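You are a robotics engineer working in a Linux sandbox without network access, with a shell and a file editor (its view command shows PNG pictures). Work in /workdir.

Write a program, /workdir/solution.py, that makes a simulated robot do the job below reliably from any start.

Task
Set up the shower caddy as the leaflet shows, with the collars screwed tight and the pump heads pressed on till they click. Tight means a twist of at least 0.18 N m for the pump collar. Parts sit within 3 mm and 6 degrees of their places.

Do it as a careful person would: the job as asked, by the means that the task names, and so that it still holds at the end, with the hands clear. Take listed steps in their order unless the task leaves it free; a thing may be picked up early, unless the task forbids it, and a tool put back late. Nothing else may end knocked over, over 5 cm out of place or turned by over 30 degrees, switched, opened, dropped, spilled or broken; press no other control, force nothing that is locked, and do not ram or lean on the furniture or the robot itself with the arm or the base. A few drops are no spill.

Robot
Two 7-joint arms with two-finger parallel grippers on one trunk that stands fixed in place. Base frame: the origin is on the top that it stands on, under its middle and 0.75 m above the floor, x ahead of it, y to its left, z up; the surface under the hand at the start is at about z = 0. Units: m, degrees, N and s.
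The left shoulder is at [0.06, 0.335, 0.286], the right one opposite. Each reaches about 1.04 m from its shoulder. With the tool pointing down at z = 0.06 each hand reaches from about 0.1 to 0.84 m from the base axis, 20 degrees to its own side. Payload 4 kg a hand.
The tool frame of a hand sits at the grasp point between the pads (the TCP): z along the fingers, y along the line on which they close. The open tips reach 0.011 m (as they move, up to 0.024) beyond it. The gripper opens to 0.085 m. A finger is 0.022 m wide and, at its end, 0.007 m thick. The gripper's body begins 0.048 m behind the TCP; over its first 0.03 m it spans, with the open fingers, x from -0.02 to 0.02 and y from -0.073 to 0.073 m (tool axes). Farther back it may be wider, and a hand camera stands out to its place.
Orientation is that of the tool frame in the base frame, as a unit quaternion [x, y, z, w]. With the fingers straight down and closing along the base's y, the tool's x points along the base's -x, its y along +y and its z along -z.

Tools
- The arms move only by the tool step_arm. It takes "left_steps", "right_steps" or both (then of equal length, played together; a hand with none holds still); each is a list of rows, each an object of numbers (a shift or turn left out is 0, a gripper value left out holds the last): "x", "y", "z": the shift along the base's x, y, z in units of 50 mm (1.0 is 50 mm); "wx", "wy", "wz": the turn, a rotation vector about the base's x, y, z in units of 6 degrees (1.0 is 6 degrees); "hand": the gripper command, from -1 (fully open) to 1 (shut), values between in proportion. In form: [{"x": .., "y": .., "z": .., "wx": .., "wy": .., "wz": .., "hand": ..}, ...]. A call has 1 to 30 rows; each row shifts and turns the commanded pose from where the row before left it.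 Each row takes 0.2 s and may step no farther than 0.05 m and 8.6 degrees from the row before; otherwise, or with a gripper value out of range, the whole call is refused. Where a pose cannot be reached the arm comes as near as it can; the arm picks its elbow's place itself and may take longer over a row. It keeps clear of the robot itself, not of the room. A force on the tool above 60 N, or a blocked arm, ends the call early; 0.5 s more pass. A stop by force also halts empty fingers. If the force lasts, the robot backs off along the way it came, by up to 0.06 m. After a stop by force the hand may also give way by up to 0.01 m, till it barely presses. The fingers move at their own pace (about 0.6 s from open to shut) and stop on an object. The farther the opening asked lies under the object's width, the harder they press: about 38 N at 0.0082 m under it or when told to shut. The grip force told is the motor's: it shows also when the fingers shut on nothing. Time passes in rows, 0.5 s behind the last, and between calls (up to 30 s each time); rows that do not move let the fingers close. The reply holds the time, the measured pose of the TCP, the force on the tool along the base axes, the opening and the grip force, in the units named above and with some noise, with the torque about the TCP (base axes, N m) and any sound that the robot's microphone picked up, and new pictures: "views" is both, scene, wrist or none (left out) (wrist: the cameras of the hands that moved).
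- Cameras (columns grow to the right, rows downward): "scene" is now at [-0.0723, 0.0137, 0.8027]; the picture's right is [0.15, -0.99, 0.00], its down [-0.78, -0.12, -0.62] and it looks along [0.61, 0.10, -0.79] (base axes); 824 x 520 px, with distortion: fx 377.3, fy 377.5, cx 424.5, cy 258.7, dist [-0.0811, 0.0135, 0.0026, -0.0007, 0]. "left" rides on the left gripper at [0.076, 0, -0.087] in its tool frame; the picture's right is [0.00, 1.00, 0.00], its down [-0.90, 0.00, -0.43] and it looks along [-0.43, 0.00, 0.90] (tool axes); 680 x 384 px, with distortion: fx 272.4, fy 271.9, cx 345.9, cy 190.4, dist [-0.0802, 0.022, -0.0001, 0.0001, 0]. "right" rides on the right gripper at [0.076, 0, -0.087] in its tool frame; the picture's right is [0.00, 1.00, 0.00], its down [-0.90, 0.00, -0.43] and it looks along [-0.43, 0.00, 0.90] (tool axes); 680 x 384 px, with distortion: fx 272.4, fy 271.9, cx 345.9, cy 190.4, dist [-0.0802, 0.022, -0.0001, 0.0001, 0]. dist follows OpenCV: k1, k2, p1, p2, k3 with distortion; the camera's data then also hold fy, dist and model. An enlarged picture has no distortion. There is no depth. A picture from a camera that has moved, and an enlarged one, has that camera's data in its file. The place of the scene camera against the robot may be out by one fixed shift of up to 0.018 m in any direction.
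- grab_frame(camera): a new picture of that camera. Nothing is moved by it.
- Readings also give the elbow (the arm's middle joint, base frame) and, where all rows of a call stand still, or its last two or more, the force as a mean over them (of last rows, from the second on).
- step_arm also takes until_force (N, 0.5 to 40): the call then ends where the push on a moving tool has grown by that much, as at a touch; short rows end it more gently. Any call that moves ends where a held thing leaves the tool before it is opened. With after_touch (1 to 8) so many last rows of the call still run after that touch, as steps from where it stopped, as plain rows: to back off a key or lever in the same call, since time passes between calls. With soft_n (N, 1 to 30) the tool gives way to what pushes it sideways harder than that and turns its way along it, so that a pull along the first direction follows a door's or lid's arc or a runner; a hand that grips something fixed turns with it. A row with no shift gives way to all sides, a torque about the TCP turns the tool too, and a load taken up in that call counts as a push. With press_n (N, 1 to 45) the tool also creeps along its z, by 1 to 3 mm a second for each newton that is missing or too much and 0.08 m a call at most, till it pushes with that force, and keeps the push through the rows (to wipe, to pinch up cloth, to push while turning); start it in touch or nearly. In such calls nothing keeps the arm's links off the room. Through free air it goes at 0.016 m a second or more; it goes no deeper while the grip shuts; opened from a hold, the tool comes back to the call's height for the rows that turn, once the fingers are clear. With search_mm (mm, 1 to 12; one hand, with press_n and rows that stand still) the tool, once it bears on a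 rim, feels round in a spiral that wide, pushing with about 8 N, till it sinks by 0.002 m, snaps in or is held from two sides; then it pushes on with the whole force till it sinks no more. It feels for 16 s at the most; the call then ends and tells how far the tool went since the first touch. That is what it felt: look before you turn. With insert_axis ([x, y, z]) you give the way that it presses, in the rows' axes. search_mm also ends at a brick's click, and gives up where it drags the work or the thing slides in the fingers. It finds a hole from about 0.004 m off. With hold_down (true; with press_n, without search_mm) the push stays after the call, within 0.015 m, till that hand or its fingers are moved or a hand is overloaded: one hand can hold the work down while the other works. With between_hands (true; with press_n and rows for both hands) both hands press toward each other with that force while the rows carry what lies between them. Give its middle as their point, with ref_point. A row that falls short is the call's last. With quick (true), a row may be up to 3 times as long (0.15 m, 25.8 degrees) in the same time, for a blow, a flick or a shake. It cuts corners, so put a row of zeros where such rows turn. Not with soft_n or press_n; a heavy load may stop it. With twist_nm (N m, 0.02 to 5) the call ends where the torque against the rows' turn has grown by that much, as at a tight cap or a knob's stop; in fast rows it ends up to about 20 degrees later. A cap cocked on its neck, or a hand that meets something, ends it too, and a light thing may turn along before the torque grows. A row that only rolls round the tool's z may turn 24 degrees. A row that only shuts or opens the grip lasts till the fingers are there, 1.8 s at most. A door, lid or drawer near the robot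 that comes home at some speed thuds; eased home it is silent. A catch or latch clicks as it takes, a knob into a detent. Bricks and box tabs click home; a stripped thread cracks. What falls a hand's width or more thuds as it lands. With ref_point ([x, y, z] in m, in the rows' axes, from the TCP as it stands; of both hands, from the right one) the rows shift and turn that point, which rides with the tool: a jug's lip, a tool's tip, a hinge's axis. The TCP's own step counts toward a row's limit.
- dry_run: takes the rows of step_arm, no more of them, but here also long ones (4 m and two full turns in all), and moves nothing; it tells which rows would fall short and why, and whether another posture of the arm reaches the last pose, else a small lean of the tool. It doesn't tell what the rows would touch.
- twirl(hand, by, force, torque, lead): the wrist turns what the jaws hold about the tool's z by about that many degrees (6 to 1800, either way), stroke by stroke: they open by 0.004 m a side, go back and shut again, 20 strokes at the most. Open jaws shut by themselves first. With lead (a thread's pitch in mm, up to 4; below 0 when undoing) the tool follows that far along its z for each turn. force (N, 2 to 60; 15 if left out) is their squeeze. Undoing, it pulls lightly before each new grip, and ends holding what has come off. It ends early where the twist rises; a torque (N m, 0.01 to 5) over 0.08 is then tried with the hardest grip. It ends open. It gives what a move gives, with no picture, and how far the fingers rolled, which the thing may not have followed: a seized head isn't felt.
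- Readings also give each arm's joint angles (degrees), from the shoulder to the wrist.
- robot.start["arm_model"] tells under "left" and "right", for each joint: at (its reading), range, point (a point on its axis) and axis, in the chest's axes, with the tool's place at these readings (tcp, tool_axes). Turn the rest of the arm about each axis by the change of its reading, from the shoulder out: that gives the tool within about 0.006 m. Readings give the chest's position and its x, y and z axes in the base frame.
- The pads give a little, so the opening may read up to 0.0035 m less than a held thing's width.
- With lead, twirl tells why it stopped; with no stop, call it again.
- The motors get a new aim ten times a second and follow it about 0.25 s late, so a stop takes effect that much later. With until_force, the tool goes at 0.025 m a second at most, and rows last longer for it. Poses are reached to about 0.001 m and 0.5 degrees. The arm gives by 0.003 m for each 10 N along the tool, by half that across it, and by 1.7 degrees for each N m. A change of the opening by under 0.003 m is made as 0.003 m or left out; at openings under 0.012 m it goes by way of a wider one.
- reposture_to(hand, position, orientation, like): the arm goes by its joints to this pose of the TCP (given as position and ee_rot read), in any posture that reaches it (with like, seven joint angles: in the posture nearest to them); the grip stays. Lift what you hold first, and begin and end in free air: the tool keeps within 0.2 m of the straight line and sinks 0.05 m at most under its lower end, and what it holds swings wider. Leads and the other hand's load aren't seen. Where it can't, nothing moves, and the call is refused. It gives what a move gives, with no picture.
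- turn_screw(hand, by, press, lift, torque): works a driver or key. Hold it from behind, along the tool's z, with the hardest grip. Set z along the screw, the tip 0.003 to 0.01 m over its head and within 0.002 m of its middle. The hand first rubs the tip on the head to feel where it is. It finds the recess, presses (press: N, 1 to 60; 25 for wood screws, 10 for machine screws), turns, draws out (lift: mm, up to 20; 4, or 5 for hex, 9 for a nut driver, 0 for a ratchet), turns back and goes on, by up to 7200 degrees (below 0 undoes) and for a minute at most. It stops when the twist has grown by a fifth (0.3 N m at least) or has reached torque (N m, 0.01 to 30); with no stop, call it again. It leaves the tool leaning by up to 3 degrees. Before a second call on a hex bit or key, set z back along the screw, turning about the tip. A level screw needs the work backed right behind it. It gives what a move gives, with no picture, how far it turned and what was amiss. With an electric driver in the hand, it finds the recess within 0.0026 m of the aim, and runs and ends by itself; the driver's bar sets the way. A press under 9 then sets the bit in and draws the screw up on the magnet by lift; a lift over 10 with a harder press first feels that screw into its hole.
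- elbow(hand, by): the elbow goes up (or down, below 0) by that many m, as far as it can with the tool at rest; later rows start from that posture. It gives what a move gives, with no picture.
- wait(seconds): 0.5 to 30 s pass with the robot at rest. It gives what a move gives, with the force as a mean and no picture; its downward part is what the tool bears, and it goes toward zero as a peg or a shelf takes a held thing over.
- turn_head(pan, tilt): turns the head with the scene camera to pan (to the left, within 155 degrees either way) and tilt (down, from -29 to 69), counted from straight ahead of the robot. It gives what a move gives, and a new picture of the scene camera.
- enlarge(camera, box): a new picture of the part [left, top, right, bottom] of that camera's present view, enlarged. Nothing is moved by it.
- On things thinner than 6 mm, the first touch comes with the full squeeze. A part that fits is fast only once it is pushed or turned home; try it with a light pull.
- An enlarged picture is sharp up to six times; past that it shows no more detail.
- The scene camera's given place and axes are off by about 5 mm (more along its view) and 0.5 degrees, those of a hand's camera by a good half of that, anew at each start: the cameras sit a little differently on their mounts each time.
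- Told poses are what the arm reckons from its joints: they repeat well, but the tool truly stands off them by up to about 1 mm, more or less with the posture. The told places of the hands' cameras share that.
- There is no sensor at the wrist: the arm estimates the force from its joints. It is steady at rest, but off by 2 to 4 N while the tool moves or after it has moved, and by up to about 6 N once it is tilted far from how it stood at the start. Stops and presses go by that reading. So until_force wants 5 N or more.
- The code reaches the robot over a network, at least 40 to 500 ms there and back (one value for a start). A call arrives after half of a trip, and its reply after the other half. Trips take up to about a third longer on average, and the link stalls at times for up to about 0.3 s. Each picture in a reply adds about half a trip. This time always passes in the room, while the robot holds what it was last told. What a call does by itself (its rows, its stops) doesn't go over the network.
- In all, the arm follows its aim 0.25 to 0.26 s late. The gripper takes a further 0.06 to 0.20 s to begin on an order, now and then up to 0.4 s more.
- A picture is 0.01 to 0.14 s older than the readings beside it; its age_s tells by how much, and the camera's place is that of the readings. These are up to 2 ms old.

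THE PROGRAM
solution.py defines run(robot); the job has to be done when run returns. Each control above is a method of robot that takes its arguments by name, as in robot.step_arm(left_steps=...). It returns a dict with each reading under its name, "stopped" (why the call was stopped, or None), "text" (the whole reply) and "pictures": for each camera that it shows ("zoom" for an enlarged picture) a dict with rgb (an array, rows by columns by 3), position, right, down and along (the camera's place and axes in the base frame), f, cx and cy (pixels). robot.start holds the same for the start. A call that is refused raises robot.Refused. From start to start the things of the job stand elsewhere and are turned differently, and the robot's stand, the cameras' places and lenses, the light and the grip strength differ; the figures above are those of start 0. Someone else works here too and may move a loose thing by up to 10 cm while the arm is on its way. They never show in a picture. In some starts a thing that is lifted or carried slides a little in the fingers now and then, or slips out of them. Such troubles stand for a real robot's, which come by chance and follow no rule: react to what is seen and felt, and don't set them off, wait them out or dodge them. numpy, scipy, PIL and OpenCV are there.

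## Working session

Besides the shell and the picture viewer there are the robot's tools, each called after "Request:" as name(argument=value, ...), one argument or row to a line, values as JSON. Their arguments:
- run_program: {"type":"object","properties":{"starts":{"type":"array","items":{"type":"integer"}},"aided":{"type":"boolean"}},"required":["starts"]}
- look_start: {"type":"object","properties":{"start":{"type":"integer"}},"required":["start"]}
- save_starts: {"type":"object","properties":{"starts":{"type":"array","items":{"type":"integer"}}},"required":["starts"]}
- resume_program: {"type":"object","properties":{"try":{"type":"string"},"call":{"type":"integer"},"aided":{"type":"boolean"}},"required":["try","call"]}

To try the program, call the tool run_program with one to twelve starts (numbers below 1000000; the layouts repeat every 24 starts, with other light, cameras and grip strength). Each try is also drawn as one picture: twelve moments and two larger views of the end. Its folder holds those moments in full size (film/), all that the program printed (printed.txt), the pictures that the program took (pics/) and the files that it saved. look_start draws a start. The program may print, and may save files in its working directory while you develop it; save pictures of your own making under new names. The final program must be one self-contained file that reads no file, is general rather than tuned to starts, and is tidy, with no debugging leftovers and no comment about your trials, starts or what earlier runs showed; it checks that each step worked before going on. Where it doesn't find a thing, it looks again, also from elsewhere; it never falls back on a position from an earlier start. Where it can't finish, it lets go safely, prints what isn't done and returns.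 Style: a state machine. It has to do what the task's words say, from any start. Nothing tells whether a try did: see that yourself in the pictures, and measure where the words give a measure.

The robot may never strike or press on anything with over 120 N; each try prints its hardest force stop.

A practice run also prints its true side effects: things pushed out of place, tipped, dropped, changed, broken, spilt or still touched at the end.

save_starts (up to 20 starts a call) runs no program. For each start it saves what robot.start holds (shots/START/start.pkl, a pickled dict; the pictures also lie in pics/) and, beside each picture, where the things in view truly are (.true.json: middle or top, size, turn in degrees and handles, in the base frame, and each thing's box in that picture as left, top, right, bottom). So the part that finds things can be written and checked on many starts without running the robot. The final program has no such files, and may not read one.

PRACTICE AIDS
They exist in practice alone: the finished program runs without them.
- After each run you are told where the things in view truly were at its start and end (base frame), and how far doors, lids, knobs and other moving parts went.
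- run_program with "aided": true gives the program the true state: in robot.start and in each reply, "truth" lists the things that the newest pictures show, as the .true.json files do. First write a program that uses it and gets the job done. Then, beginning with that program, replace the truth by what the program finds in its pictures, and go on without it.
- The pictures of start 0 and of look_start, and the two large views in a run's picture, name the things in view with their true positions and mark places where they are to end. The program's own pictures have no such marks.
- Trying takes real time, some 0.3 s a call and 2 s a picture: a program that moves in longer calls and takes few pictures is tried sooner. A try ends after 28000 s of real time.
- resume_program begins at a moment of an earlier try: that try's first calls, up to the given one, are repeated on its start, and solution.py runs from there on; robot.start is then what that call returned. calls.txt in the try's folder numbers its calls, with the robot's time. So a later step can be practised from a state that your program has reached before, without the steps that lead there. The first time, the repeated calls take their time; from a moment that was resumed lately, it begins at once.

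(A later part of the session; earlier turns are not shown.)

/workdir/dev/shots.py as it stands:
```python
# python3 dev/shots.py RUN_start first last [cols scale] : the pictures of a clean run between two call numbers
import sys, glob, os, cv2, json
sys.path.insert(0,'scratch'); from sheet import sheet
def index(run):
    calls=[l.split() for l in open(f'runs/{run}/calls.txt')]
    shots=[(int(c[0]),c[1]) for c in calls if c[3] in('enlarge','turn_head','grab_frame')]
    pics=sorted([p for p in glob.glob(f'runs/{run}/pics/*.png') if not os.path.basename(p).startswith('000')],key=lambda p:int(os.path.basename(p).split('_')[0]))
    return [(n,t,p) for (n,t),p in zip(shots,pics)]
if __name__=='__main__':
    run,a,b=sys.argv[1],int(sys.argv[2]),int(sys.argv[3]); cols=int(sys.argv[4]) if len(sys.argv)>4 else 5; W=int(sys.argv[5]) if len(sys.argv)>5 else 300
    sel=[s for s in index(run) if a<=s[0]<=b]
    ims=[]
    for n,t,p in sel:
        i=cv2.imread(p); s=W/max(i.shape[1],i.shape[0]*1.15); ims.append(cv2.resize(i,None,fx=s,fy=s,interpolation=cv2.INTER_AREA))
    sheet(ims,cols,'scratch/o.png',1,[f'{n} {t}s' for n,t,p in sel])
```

```bash
cd /workdir && ls runs/053_start155 runs/053_start155/pics | head -150; sed -n 225,330p runs/053_start155/calls.txt
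```

```text
runs/053_start155:
calls.txt
film
film.png
pics
printed.txt
solution.py

runs/053_start155/pics:
000_left.json
000_left.png
000_right.json
000_right.png
000_scene.json
000_scene.png
008_scene.json
008_scene.png
009_zoom.json
009_zoom.png
010_zoom.json
010_zoom.png
011_zoom.json
011_zoom.png
012_zoom.json
012_zoom.png
013_zoom.json
013_zoom.png
016_zoom.json
016_zoom.png
018_zoom.json
018_zoom.png
021_zoom.json
021_zoom.png
024_zoom.json
024_zoom.png
028_zoom.json
028_zoom.png
030_zoom.json
030_zoom.png
033_zoom.json
033_zoom.png
035_zoom.json
035_zoom.png
038_zoom.json
038_zoom.png
042_zoom.json
042_zoom.png
045_zoom.json
045_zoom.png
049_zoom.json
049_zoom.png
051_zoom.json
051_zoom.png
055_zoom.json
055_zoom.png
058_zoom.json
058_zoom.png
061_zoom.json
061_zoom.png
066_zoom.json
066_zoom.png
069_zoom.json
069_zoom.png
072_scene.json
072_scene.png
073_zoom.json
073_zoom.png
074_zoom.json
074_zoom.png
082_zoom.json
082_zoom.png
083_zoom.json
083_zoom.png
089_zoom.json
089_zoom.png
090_zoom.json
090_zoom.png
092_scene.json
092_scene.png
093_zoom.json
093_zoom.png
094_zoom.json
094_zoom.png
102_zoom.json
102_zoom.png
103_zoom.json
103_zoom.png
111_zoom.json
111_zoom.png
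112_zoom.json
112_zoom.png
116_scene.json
116_scene.png
117_zoom.json
117_zoom.png
118_zoom.json
118_zoom.png
126_zoom.json
126_zoom.png
127_zoom.json
127_zoom.png
129_zoom.json
129_zoom.png
131_zoom.json
131_zoom.png
135_zoom.json
135_zoom.png
136_zoom.json
136_zoom.png
138_zoom.json
138_zoom.png
140_zoom.json
140_zoom.png
149_zoom.json
149_zoom.png
150_zoom.json
150_zoom.png
154_scene.json
154_scene.png
155_zoom.json
155_zoom.png
156_zoom.json
156_zoom.png
163_zoom.json
163_zoom.png
164_zoom.json
164_zoom.png
167_zoom.json
167_zoom.png
171_zoom.json
171_zoom.png
178_zoom.json
178_zoom.png
179_zoom.json
179_zoom.png
183_scene.json
183_scene.png
184_zoom.json
184_zoom.png
185_zoom.json
185_zoom.png
192_zoom.json
192_zoom.png
193_zoom.json
193_zoom.png
196_zoom.json
196_zoom.png
200_zoom.json
200_zoom.png
203_zoom.json
225 513.1 s step_arm
226 515.0 s step_arm
227 517.0 s step_arm
228 520.6 s step_arm
229 521.9 s step_arm
230 522.0 s enlarge
231 522.2 s enlarge
232 525.4 s step_arm
233 528.9 s step_arm
234 546.5 s step_arm
235 549.0 s step_arm
236 550.2 s step_arm
237 551.6 s step_arm
238 551.8 s enlarge
239 552.1 s enlarge
240 554.2 s step_arm
241 557.8 s step_arm
242 609.1 s twirl
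243 610.1 s step_arm
244 611.1 s step_arm
245 661.1 s twirl
246 662.2 s step_arm
247 664.2 s step_arm
248 664.4 s enlarge
249 664.6 s enlarge
250 673.1 s step_arm
251 678.1 s step_arm
252 680.0 s step_arm
253 681.1 s turn_head
254 681.3 s enlarge
255 681.5 s enlarge
256 685.2 s step_arm
257 686.5 s step_arm
258 688.3 s step_arm
259 689.8 s elbow
260 691.7 s step_arm
261 696.0 s step_arm
262 697.0 s step_arm
263 697.4 s enlarge
264 697.5 s enlarge
265 700.5 s step_arm
266 700.6 s enlarge
267 700.8 s enlarge
268 703.4 s step_arm
269 706.8 s step_arm
270 708.2 s step_arm
271 709.7 s step_arm
272 709.8 s enlarge
273 710.0 s enlarge
274 712.3 s step_arm
275 715.9 s step_arm
276 766.1 s twirl
277 767.1 s step_arm
278 768.1 s step_arm
279 809.0 s twirl
280 810.0 s step_arm
281 812.1 s step_arm
282 812.2 s enlarge
283 812.4 s enlarge
284 816.1 s step_arm
285 816.2 s enlarge
286 820.2 s step_arm
287 820.3 s enlarge
288 820.5 s enlarge
289 824.9 s step_arm
290 825.0 s enlarge
291 825.2 s enlarge
292 826.8 s enlarge
293 835.6 s step_arm
294 838.7 s step_arm
295 839.8 s turn_head
296 840.0 s enlarge
297 840.3 s enlarge
298 844.0 s step_arm
299 846.2 s step_arm
300 848.0 s step_arm
301 849.9 s step_arm
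302 852.3 s step_arm
303 853.4 s step_arm
304 853.5 s enlarge
305 853.7 s enlarge
306 856.7 s step_arm
307 860.4 s step_arm
308 861.6 s step_arm
309 863.0 s step_arm
310 863.2 s enlarge
311 863.4 s enlarge
312 865.5 s step_arm
313 869.1 s step_arm
314 919.7 s twirl
315 920.7 s step_arm
316 921.7 s step_arm
317 971.6 s twirl
318 972.6 s step_arm
319 974.6 s step_arm
320 974.8 s enlarge
321 975.0 s enlarge
322 979.8 s step_arm
323 984.1 s step_arm
324 985.5 s step_arm
325 986.7 s turn_head
326 986.9 s enlarge
327 987.1 s enlarge
328 990.7 s step_arm
329 992.1 s step_arm
330 993.9 s step_arm
```

```bash
cd /workdir && sed -n 2400,3003p solution.py
```

```text
    LOWER = enum.auto()
    PUSH = enum.auto()  # a pump head, till it clicks or slides in the fingers
    RELEASE = enum.auto()
    CENTRE = enum.auto()  # see that a part which nothing guides lies in the middle of its place
    CHECK = enum.auto()  # see that the part sits
    TIGHTEN = enum.auto()  # a collar
    PRESS = enum.auto()  # a pump head that has not clicked, with the fingertips
    TURN = enum.auto()  # a pump head, till its nozzle points to the slots
    HOLD_UP = enum.auto()  # look again, higher up, at a part whose pose in the fingers is in doubt
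    SET_DOWN = enum.auto()  # put a part on the table, to take it anew or to have it out of the way
    RECOVER = enum.auto()  # see what the hands still hold
    TAKE_STOCK = enum.auto()  # see what a mishap has moved, and find every part that is missing
    UNCOVER = enum.auto()  # shift the leaflet's stand a little if it lies toppled and a part is missing
    INSPECT = enum.auto()  # look over the whole caddy
    FINISH = enum.auto()
    DONE = enum.auto()


@dataclass(eq=False)
class Step:
    """One line of the leaflet, for one part."""
    kind: Kind
    seat: np.ndarray  # in the caddy's frame
    entry: float  # from this far above the place where it is let go, the part goes straight down
    slack: float  # it has gone in once it is this near to that place
    guide: "Step" = None  # the earlier step whose part it has to meet
    drop: float = 0.0  # how far above its seat it is let go
    fastening: State = None  # what brings it down from there, if it does not fall by itself
    free: bool = False  # its seat has no rim
    part: Thing = None  # once one sits there
    fast: bool = False  # screwed tight or clicked on
    miss: np.ndarray = 0.0  # by how much it has come to rest beside where it was aimed
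    done: bool = False
    flawed: bool = False  # its part does not seem to sit right, but can't be taken out again
    tries: int = 0

    @property
    def rest(self):
        """Where its part should be once it is let go, in the caddy's frame."""
        return raised(self.seat, self.drop if self.fastening and not self.fast else 0)


def leaflet_steps(kinds):
    bottles = [Step(kinds[colour + " bottle"], at(x, ROW_Y, POCKET_FLOOR), 0.031, 0.010)
               for colour, x in zip(ORDER, BOTTLE_X)]
    tubes = [Step(kinds["tube"], bottle.seat @ at(z=111.4), 0.108, 0.008, bottle) for bottle in bottles]
    collars = [Step(kinds["collar"], bottle.seat @ at(z=97.5), 0.048, 0.004, bottle, THREAD, State.TIGHTEN)
               for bottle in bottles]
    heads = [Step(kinds["head"], bottle.seat @ at(z=136.5, yaw=-90), 0.0145, 0.0049, bottle, CLICK, State.PRESS)
             for bottle in bottles]
    plates = [Step(kinds[colour + " plate"], at(x, SLOT_Y, 18), 0.016, 0.004, drop=0.005)
              for colour, x in zip(ORDER, BOTTLE_X)]
    dish = Step(kinds["dish"], at(DISH_X, 0, 22), 0.017, 0.004)
    grid = Step(kinds["grid"], dish.seat @ at(z=15), 0.016, 0.004, dish)
    soap = Step(kinds["soap"], grid.seat @ at(z=15), 0.012, 0.012, grid, free=True)
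    brush = Step(kinds["brush"], at(BRUSH_X, ROW_Y, POCKET_FLOOR), 0.031, 0.010)
    return bottles + tubes + collars + heads + plates + [dish, grid, soap, brush]


class Job:
    """The state machine. Each state is the method of its name, which returns the next state or raises a Setback."""

    def __init__(self, robot):
        self.rig, self.kinds = Rig(robot), make_kinds()
        self.steps = leaflet_steps(self.kinds)
        self.world = World(self.rig, [Thing(step.kind.name, step.kind.shape) for step in self.steps])
        self.step = self.steps[0]
        self.part = self.move = self.slide = None
        self.given = None  # the station at which a hand holds the part out
        self.target = None  # the pose at which the part is let go
        self.fumbles = 0  # setbacks since a part was last taken
        self.surveyed = self.uncovered = self.inspected = self.disturbed = self.given_up = False

    @property
    def holder(self):
        return next((arm for arm in self.rig.arms if arm.load), None)

    @property
    def loose_parts(self):
        held = [arm.load for arm in self.rig.arms]
        return [part for part in self.world.parts if part not in self.world.placed and part not in held]

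    @property
    def seat(self):
        return self.world.caddy.pose @ self.step.seat

    @property
    def resting_pose(self):
        return self.world.caddy.pose @ self.step.rest

    def covered(self, step):
        """Whether a later step's part already sits on this one's."""
        return any(other.part and norm((other.seat - step.seat)[:2, 3]) < MM
                   for other in self.steps[self.steps.index(step) + 1:])

    def after(self, setback):
        """The state that follows a setback."""
        print(f"{self.step.kind.name}: {setback}")
        self.step.tries += 1
        self.fumbles += 1
        if self.step.tries > TRIES + 3:
            return State.DONE
        self.given_up, self.inspected = self.step.tries > TRIES, False
        self.disturbed |= isinstance(setback, Mishap) or self.step.tries % 3 == 0
        return State.RECOVER if self.surveyed else State.FINISH if self.given_up else State.SURVEY

    def survey(self):
        for arm in self.rig.arms:
            arm.straight(raised(arm.tool, 0.40 - arm.tool[2, 3]))
        for arm in self.rig.arms:
            arm.reposture(arm.home)
        self.world.survey_fixtures()
        self.world.survey_parts()
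        self.surveyed, self.disturbed = True, not all(part.sure for part in self.world.parts)
        return State.TAKE_STOCK if self.disturbed else State.CHOOSE

    def choose(self):
        open_steps = [step for step in self.steps if not step.done]
        if not open_steps:
            return State.FINISH if self.inspected else State.INSPECT
        self.step = open_steps[0]
        return State.CHECK if self.step.part else State.FIND

    def seek(self, part):
        seats = [self.world.caddy.pose @ step.rest for step in self.steps if step.kind.name == part.name and not step.part]
        return self.world.seek(part, seats)

    def find(self):
        step = self.step
        loose = [part for part in self.loose_parts if part.name == step.kind.name]
        if not any(part.sure for part in loose):
            if not self.seek(min(loose, key=lambda part: (part.pose is None, part.last is None))):
                raise Setback("it is not to be found")
        for part in loose:
            if part.sure and not step.free and self.verdict(part.pose):
                step.part = part
                self.world.placed.append(part)
                return State.CHECK
        return State.PLAN

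    def held_station(self):
        """The station at which the holding arm now is."""
        arm = self.holder
        return in_air(arm, Grip(inverse(arm.hold), arm.width, 0).measured(arm.load.shape), arm.tool)

    def moves_in_hand(self, poses, entry):
        """Plans that bring the held part to one of some poses."""
        take, part = self.held_station(), self.holder.load
        leaves = Stations(self.world.space(take.arm, part), [take.grip], poses, entry, 0.008)
        return [Plan(leave.cost, part, take.grip.tool, take, leave) for leave in leaves.each_pose()]

    def in_the_way(self):
        """The loose parts that lie where the step's part has to go in."""
        step = self.step
        sweep = apply(raised(self.seat, np.linspace(0, step.drop + step.entry, 8)), step.kind.shape.cloud).reshape(-1, 3)
        return [part for part in self.loose_parts if part.sure and part.solids.distances(sweep).min() < 2 * MM]

    def find_move(self, parts, cramped=False):
        """Settle on one of some parts and a way to move it; False if there is none."""
        step, kind, arms, holder, blockers = self.step, self.step.kind, self.rig.arms, self.holder, self.in_the_way()
        wanted = [part for part in parts if part.name == kind.name and len(blockers) < 2]
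        goals, whim = raised(self.seat, step.drop) @ kind.symmetries, 0.3 * step.tries
        spaces = {part: {arm: self.world.space(arm, part) for arm in arms} for part in parts}
        takes, leaves = {}, {}
        for part, arm in itertools.product(parts, arms):
            takes[part, arm] = self.kinds[part.name].takes(spaces[part][arm], part.pose, cramped)
            leaves[part, arm] = Stations(spaces[part][arm], kind.grips, goals, step.entry, 0.008)

        def each_take(part):
            return [self.held_station()] if holder else [take for arm in arms for take in takes[part, arm].each_grip()]

        def direct():
            if holder:
                return self.moves_in_hand(goals, step.entry)
            return heapq.merge(*(transfers(part, takes[part, arm], leaves[part, arm], whim, 0.3 * arm.parked)
                                 for part, arm in itertools.product(wanted, arms)))

        def by_both_hands():
            for part in wanted:
                last = [leave for arm in arms for leave in leaves[part, arm].each_grip()]
                yield from hand_overs(part, kind, each_take(part), last, spaces[part], whim)

        def by_the_table():
            yield from sorted(Plan(take.cost + whim * RANDOM.exponential(), part, inverse(part.pose) @ take.tool, take)
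                              for part in parts if not holder for take in each_take(part))

        for move in itertools.chain(*(itertools.islice(way(), 25) for way in (direct, by_both_hands, by_the_table))):
            if rehearse(move, spaces[move.part]):
                self.move, self.part = move, move.part
                return True
        return False

    def plan(self):
        name, arms, holder, blockers = self.step.kind.name, self.rig.arms, self.holder, self.in_the_way()
        if holder:
            fit = not blockers and holder.load.name == name
            return State.CARRY if fit and self.find_move([holder.load]) else State.SET_DOWN
        parts = blockers or [part for part in self.loose_parts if part.sure and part.name == name]
        if self.find_move(parts):
            return State.APPROACH
        if not all(arm.parked for arm in arms):
            self.world.park_both()
            raise Setback("there is no way to it from where the arms stood")
        if self.find_move(parts, cramped=True):
            return State.APPROACH
        for self.part in parts:
            spaces = {arm: self.world.space(arm, self.part) for arm in arms}
            self.slide = next(drags(self.part, self.kinds[self.part.name], spaces, self.world.table), None)
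            if self.slide:
                return State.DRAG
        for part in parts:
            part.lose()
        raise Setback("there is no way to move it")

    def confirm(self, arm):
        """See that the part is still where it was, and measure its pose."""
        part, world, scene = self.part, self.world, self.rig.overview()
        world.views = self.rig.stereo(arm, dome(part.middle, 1.2 * part.shape.radius + 0.01))
        flat = not self.holder and np.abs(part.pose[2, :3]).max() > 0.9999
        doubt = (2, 2, 0.3, 0.5, 0.5, 3) if flat else (2, 2, 1, 2, 2, 3)
        finding = world.sight(part, world.views, doubt, ringed(part.pose, 4 * MM), np.eye(3))
        if finding.fits:
            part.pose, part.scene = finding.pose, scene
            scene.robot += part.solids.grown(0.02)
            world.check_way_up(part, world.views)
        elif not self.holder:
            part.lose()
            raise Mishap("it is not where it was")

    def drag(self):
        (arm, first, last), part = self.slide, self.part
        if not self.world.travel(arm, raised(first, 0.025), SHUT, tries=200):
            raise Setback("there is no way to it")
        self.confirm(arm)
        part.sure, self.world.views = False, []
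        if arm.feel(raised(first, -0.016), -Z):
            shift = (last - first)[:3, 3]
            arm.step(as_rows(arm.tool, paced(arm.tool, shifted(arm.tool, shift), stride=0.004)),
                     press_n=10, insert_axis=[0, 0, -1])
            part.pose = shifted(part.pose, (arm.tool - first)[:3, 3] * (1, 1, 0))
        part.last = part.pose
        arm.straight(raised(arm.tool, 0.028), 0.015)
        raise Mishap("it had to be slid along")

    def approach(self):
        move = self.move
        if not self.world.travel(move.arm, backed(self.part.pose @ move.grasp, move.take.back), move.take.opening, 200):
            raise Setback("there is no way to it")
        self.confirm(move.arm)
        return State.GRASP

    def grasp(self):
        move, part, giver = self.move, self.part, self.holder
        arm, take, tool = move.arm, move.take, part.pose @ move.grasp
        self.world.views = []
        met = arm.feel(tool, tool[:3, 2], force=8) and arm.error(tool) > 0.004
        if not met and not giver and take.grip.depth < 4 * MM:  # a flat thing: the fingertips go down to what it lies on
            arm.feel(raised(tool, -0.005), -Z)
        if not met:
            arm.grip(0)
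        if met or not -4.5 * MM < arm.width - take.grip.width < 2.5 * MM:
            arm.grip(take.opening)
            arm.straight(backed(tool, take.back), 0.015)
            part.sure = bool(giver)
            raise Mishap("the fingers met something on the way") if met else Setback("the fingers missed it")
        planned = inverse(move.grasp)  # the pads centre the part and square it; the rest stays as it was
        arm.load, arm.hold = part, nudged(planned, difference(inverse(arm.tool) @ part.pose, planned) * (1, 0, 1, 0, 1, 0))
        arm.held_width, self.fumbles, self.inspected = arm.width, 0, False
        if giver:
            self.let_go(giver, self.given)
            self.world.park(giver)
        else:
            arm.straight(raised(arm.tool, take.rise), 0.015)
        return State.CARRY if move.leave else State.SET_DOWN

    def let_go(self, arm, station):
        arm.load = None
        arm.grip(station.opening)
        arm.straight(backed(arm.tool, station.back), 0.02)
        self.world.views = []

    def carry(self):
        move, arm = self.move, self.move.arm
        if not self.world.travel(arm, raised(move.goal @ inverse(arm.hold), move.leave.rise), tries=200):
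            self.world.park(arm)
            raise Setback("there is no way to carry it")
        return State.OFFER if move.then else State.ALIGN

    def offer(self):
        arm, part = self.move.arm, self.part
        views = self.rig.stereo(arm, dome(part.middle, 1.2 * part.shape.radius + 0.01))
        self.world.sight_load(arm, views, self.step.kind.wobble, self.fumbles > 0)
        self.given, self.move = self.move.leave, self.move.then
        return State.APPROACH

    def seen_seat(self, views):
        """The seat as some pictures show it: over the part that has to be met, or midway to it for a free part."""
        step, world = self.step, self.world
        world.track_caddy(views)
        if not step.guide:
            return self.seat
< truncated lines 302-311 >
....rig.stereo(arm, np.vstack([apply(part.pose, part.shape.hull),
                                                    dome(apply(self.seat, part.shape.middle), part.shape.radius + 0.025)]))
            world.sight_load(arm, views, step.kind.wobble, wary)
            self.target = shifted(self.seen_seat(views[:1]), step.drop * Z - step.miss) @ symmetry
            tool = self.target @ inverse(arm.hold)
            if arm.error(raised(tool, step.entry)) < 4 * MM:
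                break
            way = raised(tool, np.linspace(step.slack / 2, step.entry, 4))
            if arm.error(way[-1]) > 0.06 or world.space(arm, part).room(way, arm.width) < 0.3:
                raise Setback("it has slid too far in the fingers")
            arm.straight(raised(tool, step.entry), 0.01)
        return State.AIM if step.fastening is State.PRESS else State.LOWER

    def aim(self):
        arm, head, world, place = self.move.arm, self.part, self.world, self.target[:3, 3] + 0.01 * Z
        stem = next(step.part for step in self.steps if step.guide is self.step.guide)
        stem.pose = shifted(stem.pose, (self.target - stem.pose)[:3, 3] * (1, 1, 0))
        world.views = self.rig.stereo(arm, dome(place - 0.025 * Z, 0.06))
        shift, doubt = world.misalignment(head, stem)
        for _ in range(2):
            if doubt > 0.65 * MM:
                world.look(place, 0.06, 0.25, (60, 72), [self.rig.other(arm)], variety=3, ignore=[head, stem])
                shift, doubt = world.misalignment(head, stem)
        world.park(self.rig.other(arm))
        self.target = shifted(self.target, shift)
        return State.LOWER

    @property
    def height(self):
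        """How far the held part still is above the place where it is let go."""
        return (self.part.pose - self.target)[2, 3]

    def lower(self):
        arm, step, tool = self.move.arm, self.step, self.target @ inverse(self.move.arm.hold)
        arm.heard = ""
        if not arm.feel(raised(tool, step.entry - 0.005), -Z):
            arm.feel(raised(tool, -0.003), -Z)
        if self.height > step.slack and arm.has_load:
            arm.push_down(10, 1, slant=0, search_mm=4)
            arm.ease(slant=0)
        arm.check_load()
        if step.fastening is State.PRESS:
            return State.PUSH
        if self.height > step.slack:
            arm.straight(raised(arm.tool, step.entry - self.height), 0.015)
            raise Setback("it does not go in")
        return State.RELEASE

    def push(self):
        arm = self.move.arm
        arm.push_down(18, 1)
        if self.height < -0.015 and "snap" not in arm.heard:
            arm.straight(raised(arm.tool, self.step.entry - self.height), 0.015)
            raise Mishap("there is no stem under it")
        for force in range(22, 43, 4):
            if "snap" not in arm.heard and self.height > -CLICK - 2 * MM:
                arm.push_down(force, 1)
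        self.step.fast = "snap" in arm.heard
        arm.ease()
        return State.RELEASE

    def release(self):
        leave, slid = self.move.leave, max(-self.height, 0)
        self.step.part = self.part
        self.world.placed.append(self.part)
        self.part.pose = self.resting_pose
        self.let_go(self.move.arm, replace(leave, back=leave.back + slid))
        return State.CENTRE if self.step.free else State.CHECK

    def centre(self):
        step, part, world = self.step, self.step.part, self.world
        for _ in range(2):
            world.look(part.middle, 0.085, 0.2, (10, 22), [self.move.arm], variety=3, ignore=[part])
        seat = self.seen_seat(world.views)
        finding = world.sight(part, world.views, (2, 2, 0.3, 0.3, 0.3, 3), ringed(part.pose, 3 * MM))
        miss = (finding.pose - seat)[:3, 3] * (1, 1, 0)
        if not finding.fits or norm(miss) < min(1.2 + 0.2 * step.tries, 2) * MM:
            return State.CHECK
        world.placed.remove(part)
        part.pose, step.part, step.miss = finding.pose, None, np.clip(step.miss + 0.7 * miss, -2.5 * MM, 2.5 * MM)
        raise Setback("it is off the middle")

    def verdict(self, pose):
        """The state that follows if the step's part is at this pose; None if it is out of its place."""
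        step, off = self.step, inverse(self.seat) @ pose
        if step.kind.sits(pose, self.seat) and (step.fast or not step.fastening):
            return State.CHOOSE
        leaning = angle_between(off[:3, 2], Z) > (35 if step.fastening is State.PRESS else 6)
        if not step.fastening or leaning or norm(off[:2, 3]) > 4 * MM or not -3 * MM < off[2, 3] < step.drop + 5 * MM:
            return None
        if step.fastening is State.PRESS and step.fast and abs(heading(off[:3, 0])) > 3:
            return State.TURN
        return step.fastening

    def check(self):
        step, part, world = self.step, self.step.part, self.world
        part.pose = self.resting_pose
        middle, radius = part.middle, 1.2 * part.shape.radius + 0.02
        arm = min(self.rig.arms, key=lambda arm: norm(arm.tool[:3, 3] - middle))
        if norm(arm.tool[:3, 3] - middle) < 0.15:
            world.views.append(self.rig.shoot(arm, dome(middle, radius)))
        else:
            world.look(middle, radius, 0.25, (10, 22, 33, 45), ignore=[part])
        world.views.append(self.rig.glance(dome(middle, radius)))
        starts = [part.pose @ at(yaw=yaw) for yaw in (range(-24, 25, 6) if step.fastening is State.PRESS else [0])]
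        finding = world.sight(part, world.views[-2:], (1.5, 1.5, 1.5, 3, 3, 3), starts)
        state = self.verdict(finding.pose) if finding.fits else None
        if state is (step.fastening if step.fastening and not step.fast else State.CHOOSE):
            part.pose = finding.pose
        else:
            world.examine(part)
            found, part.pose = part.pose, self.resting_pose
            world.track_caddy(world.views[-3:-1] + [self.rig.glance(dome(world.caddy.middle, 0.19))])
            part.pose = found
            state = self.verdict(part.pose) if part.sure else None
        stuck = state is not State.CHOOSE and (step.fast or self.covered(step))
        step.tries += stuck
        step.flawed = stuck and (not state or step.tries > TRIES / 2)
        if step.flawed:
            state = State.CHOOSE
        if not state:
            world.placed.remove(part)
            part.last, step.part = self.resting_pose, None
            raise (Setback if part.sure else Mishap)("it does not sit in its place")
        if state is State.CHOOSE:
            part.pose, part.sure, step.done = self.seat, True, True
        return state

    def reach_over(self, place, depth, count, opening):
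        """Bring the handier hand over a place, in one of count turns; gives it and its pose with the tips at depth."""
        tools = backed(place @ yawed(count) @ frame(rotation=DOWN), tip_reach(opening) - depth)
        options = [(cost + abs(arm.kinematics.solve(tool)[0][6]) / 100 + 3 * arm.error(tool), arm, tool)
                   for arm in self.rig.arms for tool, cost in zip(tools, posture_cost(arm.kinematics, tools))]
        for _, arm, tool in sorted(options, key=lambda option: option[0])[:8]:
            if self.world.travel(arm, raised(tool, 0.05 if opening > SHUT else 0.02), opening):
                self.world.views, arm.heard = [], ""
                return arm, tool
        raise Setback("there is no way to get at it")

    def tighten(self):
        step, opening = self.step, 0.05
        arm, tool = self.reach_over(raised(self.seat, 0.012), 0, 24, opening)
        if not arm.feel(tool, -Z, force=8):
            for by in [-540] * step.fast + [720] * 3:  # one that is fast too high up is undone first
                text = arm.call("twirl", hand=arm.name, by=by, force=20, torque=TWIST, lead=3 if by > 0 else -3)["text"]
                step.fast = by > 0 and "rose to the torque" in text
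                arm.grip(opening)
                if step.fast:
                    break
                arm.straight(frame(tool[:3, 3], arm.tool[:3, :3]))
        arm.straight(raised(arm.tool, 0.05), 0.015)
        if not step.fast:
            raise Setback("it does not get tight")
        return State.CHECK

    def press(self):
        step = self.step
        arm, tool = self.reach_over(raised(self.seat, HEAD_TOP + CLICK), 0, 12, SHUT)
        if arm.feel(raised(tool, -CLICK - 0.003), -Z):
            for force in (30, 45, 45):
                if "snap" not in arm.heard:
                    arm.push_down(force, 2)
            step.fast = step.fast or "snap" in arm.heard or (tool - arm.tool)[2, 3] > CLICK - MM
            arm.ease()
        arm.step(as_rows(arm.tool, paced(arm.tool, raised(arm.tool, 0.01), stride=0.004)))
        arm.straight(raised(tool, 0.018), 0.01, opening=0.04)
        if not step.fast:
            raise Setback("it does not click")
        return State.CHECK

    def turn(self):
        yaw, opening = heading((inverse(self.seat) @ self.step.part.pose)[:3, 0]), 0.04
        arm, tool = self.reach_over(raised(self.seat, HEAD_TOP) @ at(yaw=yaw), 0.012, 2, opening)
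        if not arm.feel(tool, -Z, force=8):
            arm.grip(0)
            arm.step(as_rows(arm.tool, paced(arm.tool, arm.tool @ at(yaw=yaw))) + [{}, {}])
            arm.grip(opening)
        arm.straight(raised(arm.tool, 0.025), 0.015)
        return State.CHECK

    def hold_up(self):
        arm, part = self.holder, self.holder.load
        self.world.travel(arm, raised(arm.tool, 0.04))
        views = self.rig.stereo(arm, dome(part.middle, 2 * part.shape.radius))
        self.world.sight_load(arm, views, self.kinds[part.name].wobble, True)
        return State.RECOVER

    def set_down(self):
        arm, part, world = self.holder, self.holder.load, self.world
        places = list(resting_places(part, world.table, world.obstacles(part)))
        for fall, poses in itertools.product((0, 0.012, 0.03), places):
            for move in self.moves_in_hand(raised(poses, fall), 0.02)[:3]:
                if world.travel(arm, raised(move.leave.above, 0 if part.sure else 2 * part.shape.radius)):
                    arm.feel(raised(move.leave.tool, -0.005), -Z)
                    self.let_go(arm, move.leave)
                    part.last, part.sure = part.pose, False
                    raise Mishap("it had to be put down")
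        if self.given_up:  # it goes down where it is, till it rests on something
            arm.feel(raised(arm.tool, -arm.tool[2, 3]), -Z)
            self.let_go(arm, self.held_station())
        world.park(arm)
        raise Setback("there is no free place to put it down")

    def recover(self):
        for arm in self.rig.arms:
            if arm.load:
                arm.grip(0)
                if not arm.has_load:
                    arm.load.lose()
                    arm.load, self.disturbed = None, True
        if self.holder:
            self.world.park(self.rig.other(self.holder))
            if self.given_up or self.fumbles > 3:
                return State.SET_DOWN
            if not self.holder.load.sure:
                return State.HOLD_UP
        if self.given_up:
            return State.FINISH
        return State.TAKE_STOCK if self.disturbed else State.PLAN if self.holder else State.CHOOSE

    def doubt_placed_parts(self):
        """Reopen the steps whose parts the latest pictures do not show in their seats."""
        for step in self.steps:
            if step.done and not self.covered(step):
                finding = self.world.sight(step.part, self.world.views, (1.5, 1.5, 1.5, 2, 2, 2))
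                step.done = finding.seen < 0.3 or finding.fits and step.kind.sits(finding.pose, step.part.pose)

    def take_stock(self):
        world = self.world
        world.review()
        self.doubt_placed_parts()
        for part in self.loose_parts:
            finding = part.sure and world.sight(part, world.views, (2, 2, 1, 2, 2, 3))
            if finding and finding.seen > 0.3 and not finding.fits:
                part.last, part.sure = part.pose, False
        for part in sorted(self.loose_parts, key=lambda part: -part.shape.radius):
            if not (part.sure or self.seek(part) or self.holder or self.uncovered) and world.leaflet.pose[2, 2] < 0.5:
                return State.UNCOVER
        self.disturbed = False
        return State.PLAN if self.holder else State.CHOOSE

    def uncover(self):
        world, stand, opening = self.world, self.world.leaflet, 0.025
        takes = sorted(take for arm in self.rig.arms
                       for take in self.kinds["leaflet"].takes(world.space(arm, stand), stand.pose).each_grip())
        take = next((take for take in takes if world.travel(take.arm, take.clear, opening)), None)
        if take is None:
            raise Setback("there is no way to the leaflet's stand")
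        arm, before = take.arm, stand.pose
        world.first_view.robot += stand.solids
        for part in self.loose_parts:
            if part.pose is None and part.last is None:  # to be sought first where the edge of the stand's foot lay
                part.last = before @ frame(stand.shape.hull[:, 0].min() * X)
        hinge = before @ frame(stand.shape.hull[stand.shape.hull[:, 2].argmax()])
        shift = frame(NUDGE * unit(before[:3, 2] * (1, 1, 0)))
        up, down = (hinge @ frame(rotation=turn(Y, tilt)) @ inverse(hinge) @ take.tool for tilt in (-6, 6))
        if not arm.feel(take.tool, take.tool[:3, 2], force=8):
            arm.grip(0)
            self.uncovered = arm.width > 0.5 * MM
            stops = [arm.tool, up, shift @ up, shift @ down]
            for first, last in zip(stops, stops[1:]):
                arm.step(as_rows(first, dense(first, last)), until_force=12)
            stand.pose = arm.tool @ inverse(take.tool) @ before
        self.let_go(arm, replace(take, opening=opening))
        world.park(arm)
        for _ in range(3):
            world.look(stand.middle, stand.shape.radius, 0.45, (15, 28, 40), ignore=[stand])
        stand.pose = world.sight(stand, world.views, (8, 8, 5, 2, 2, 3), reaches=(20, 12, 6, 3, 2)).pose
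        return State.TAKE_STOCK

    def inspect(self):
        world = self.world
        world.views = []
        for _ in range(3):
            world.look(world.caddy.middle + 0.04 * Z, 0.19, 0.36, (22, 33, 45), ignore=[world.caddy, *world.placed])
        world.track_caddy(world.views)
        self.doubt_placed_parts()
        self.inspected = True
        return State.CHOOSE

    def finish(self):
        self.world.park_both()
        return State.DONE


def run(robot):
    job, state = Job(robot), State.SURVEY
    while state is not State.DONE:
        try:
            state = getattr(job, state.name.lower())()
        except (Setback, robot.Refused, ValueError) as setback:
            state = job.after(setback)
    undone = [step.kind.name for step in job.steps if step.flawed or not step.done]
    print("not done: " + ", ".join(undone) if undone else "the caddy is set up")
```

```bash
cd /workdir && python3 dev/shots.py 053_start155 272 293 3 600
```

```text
(no output)
```

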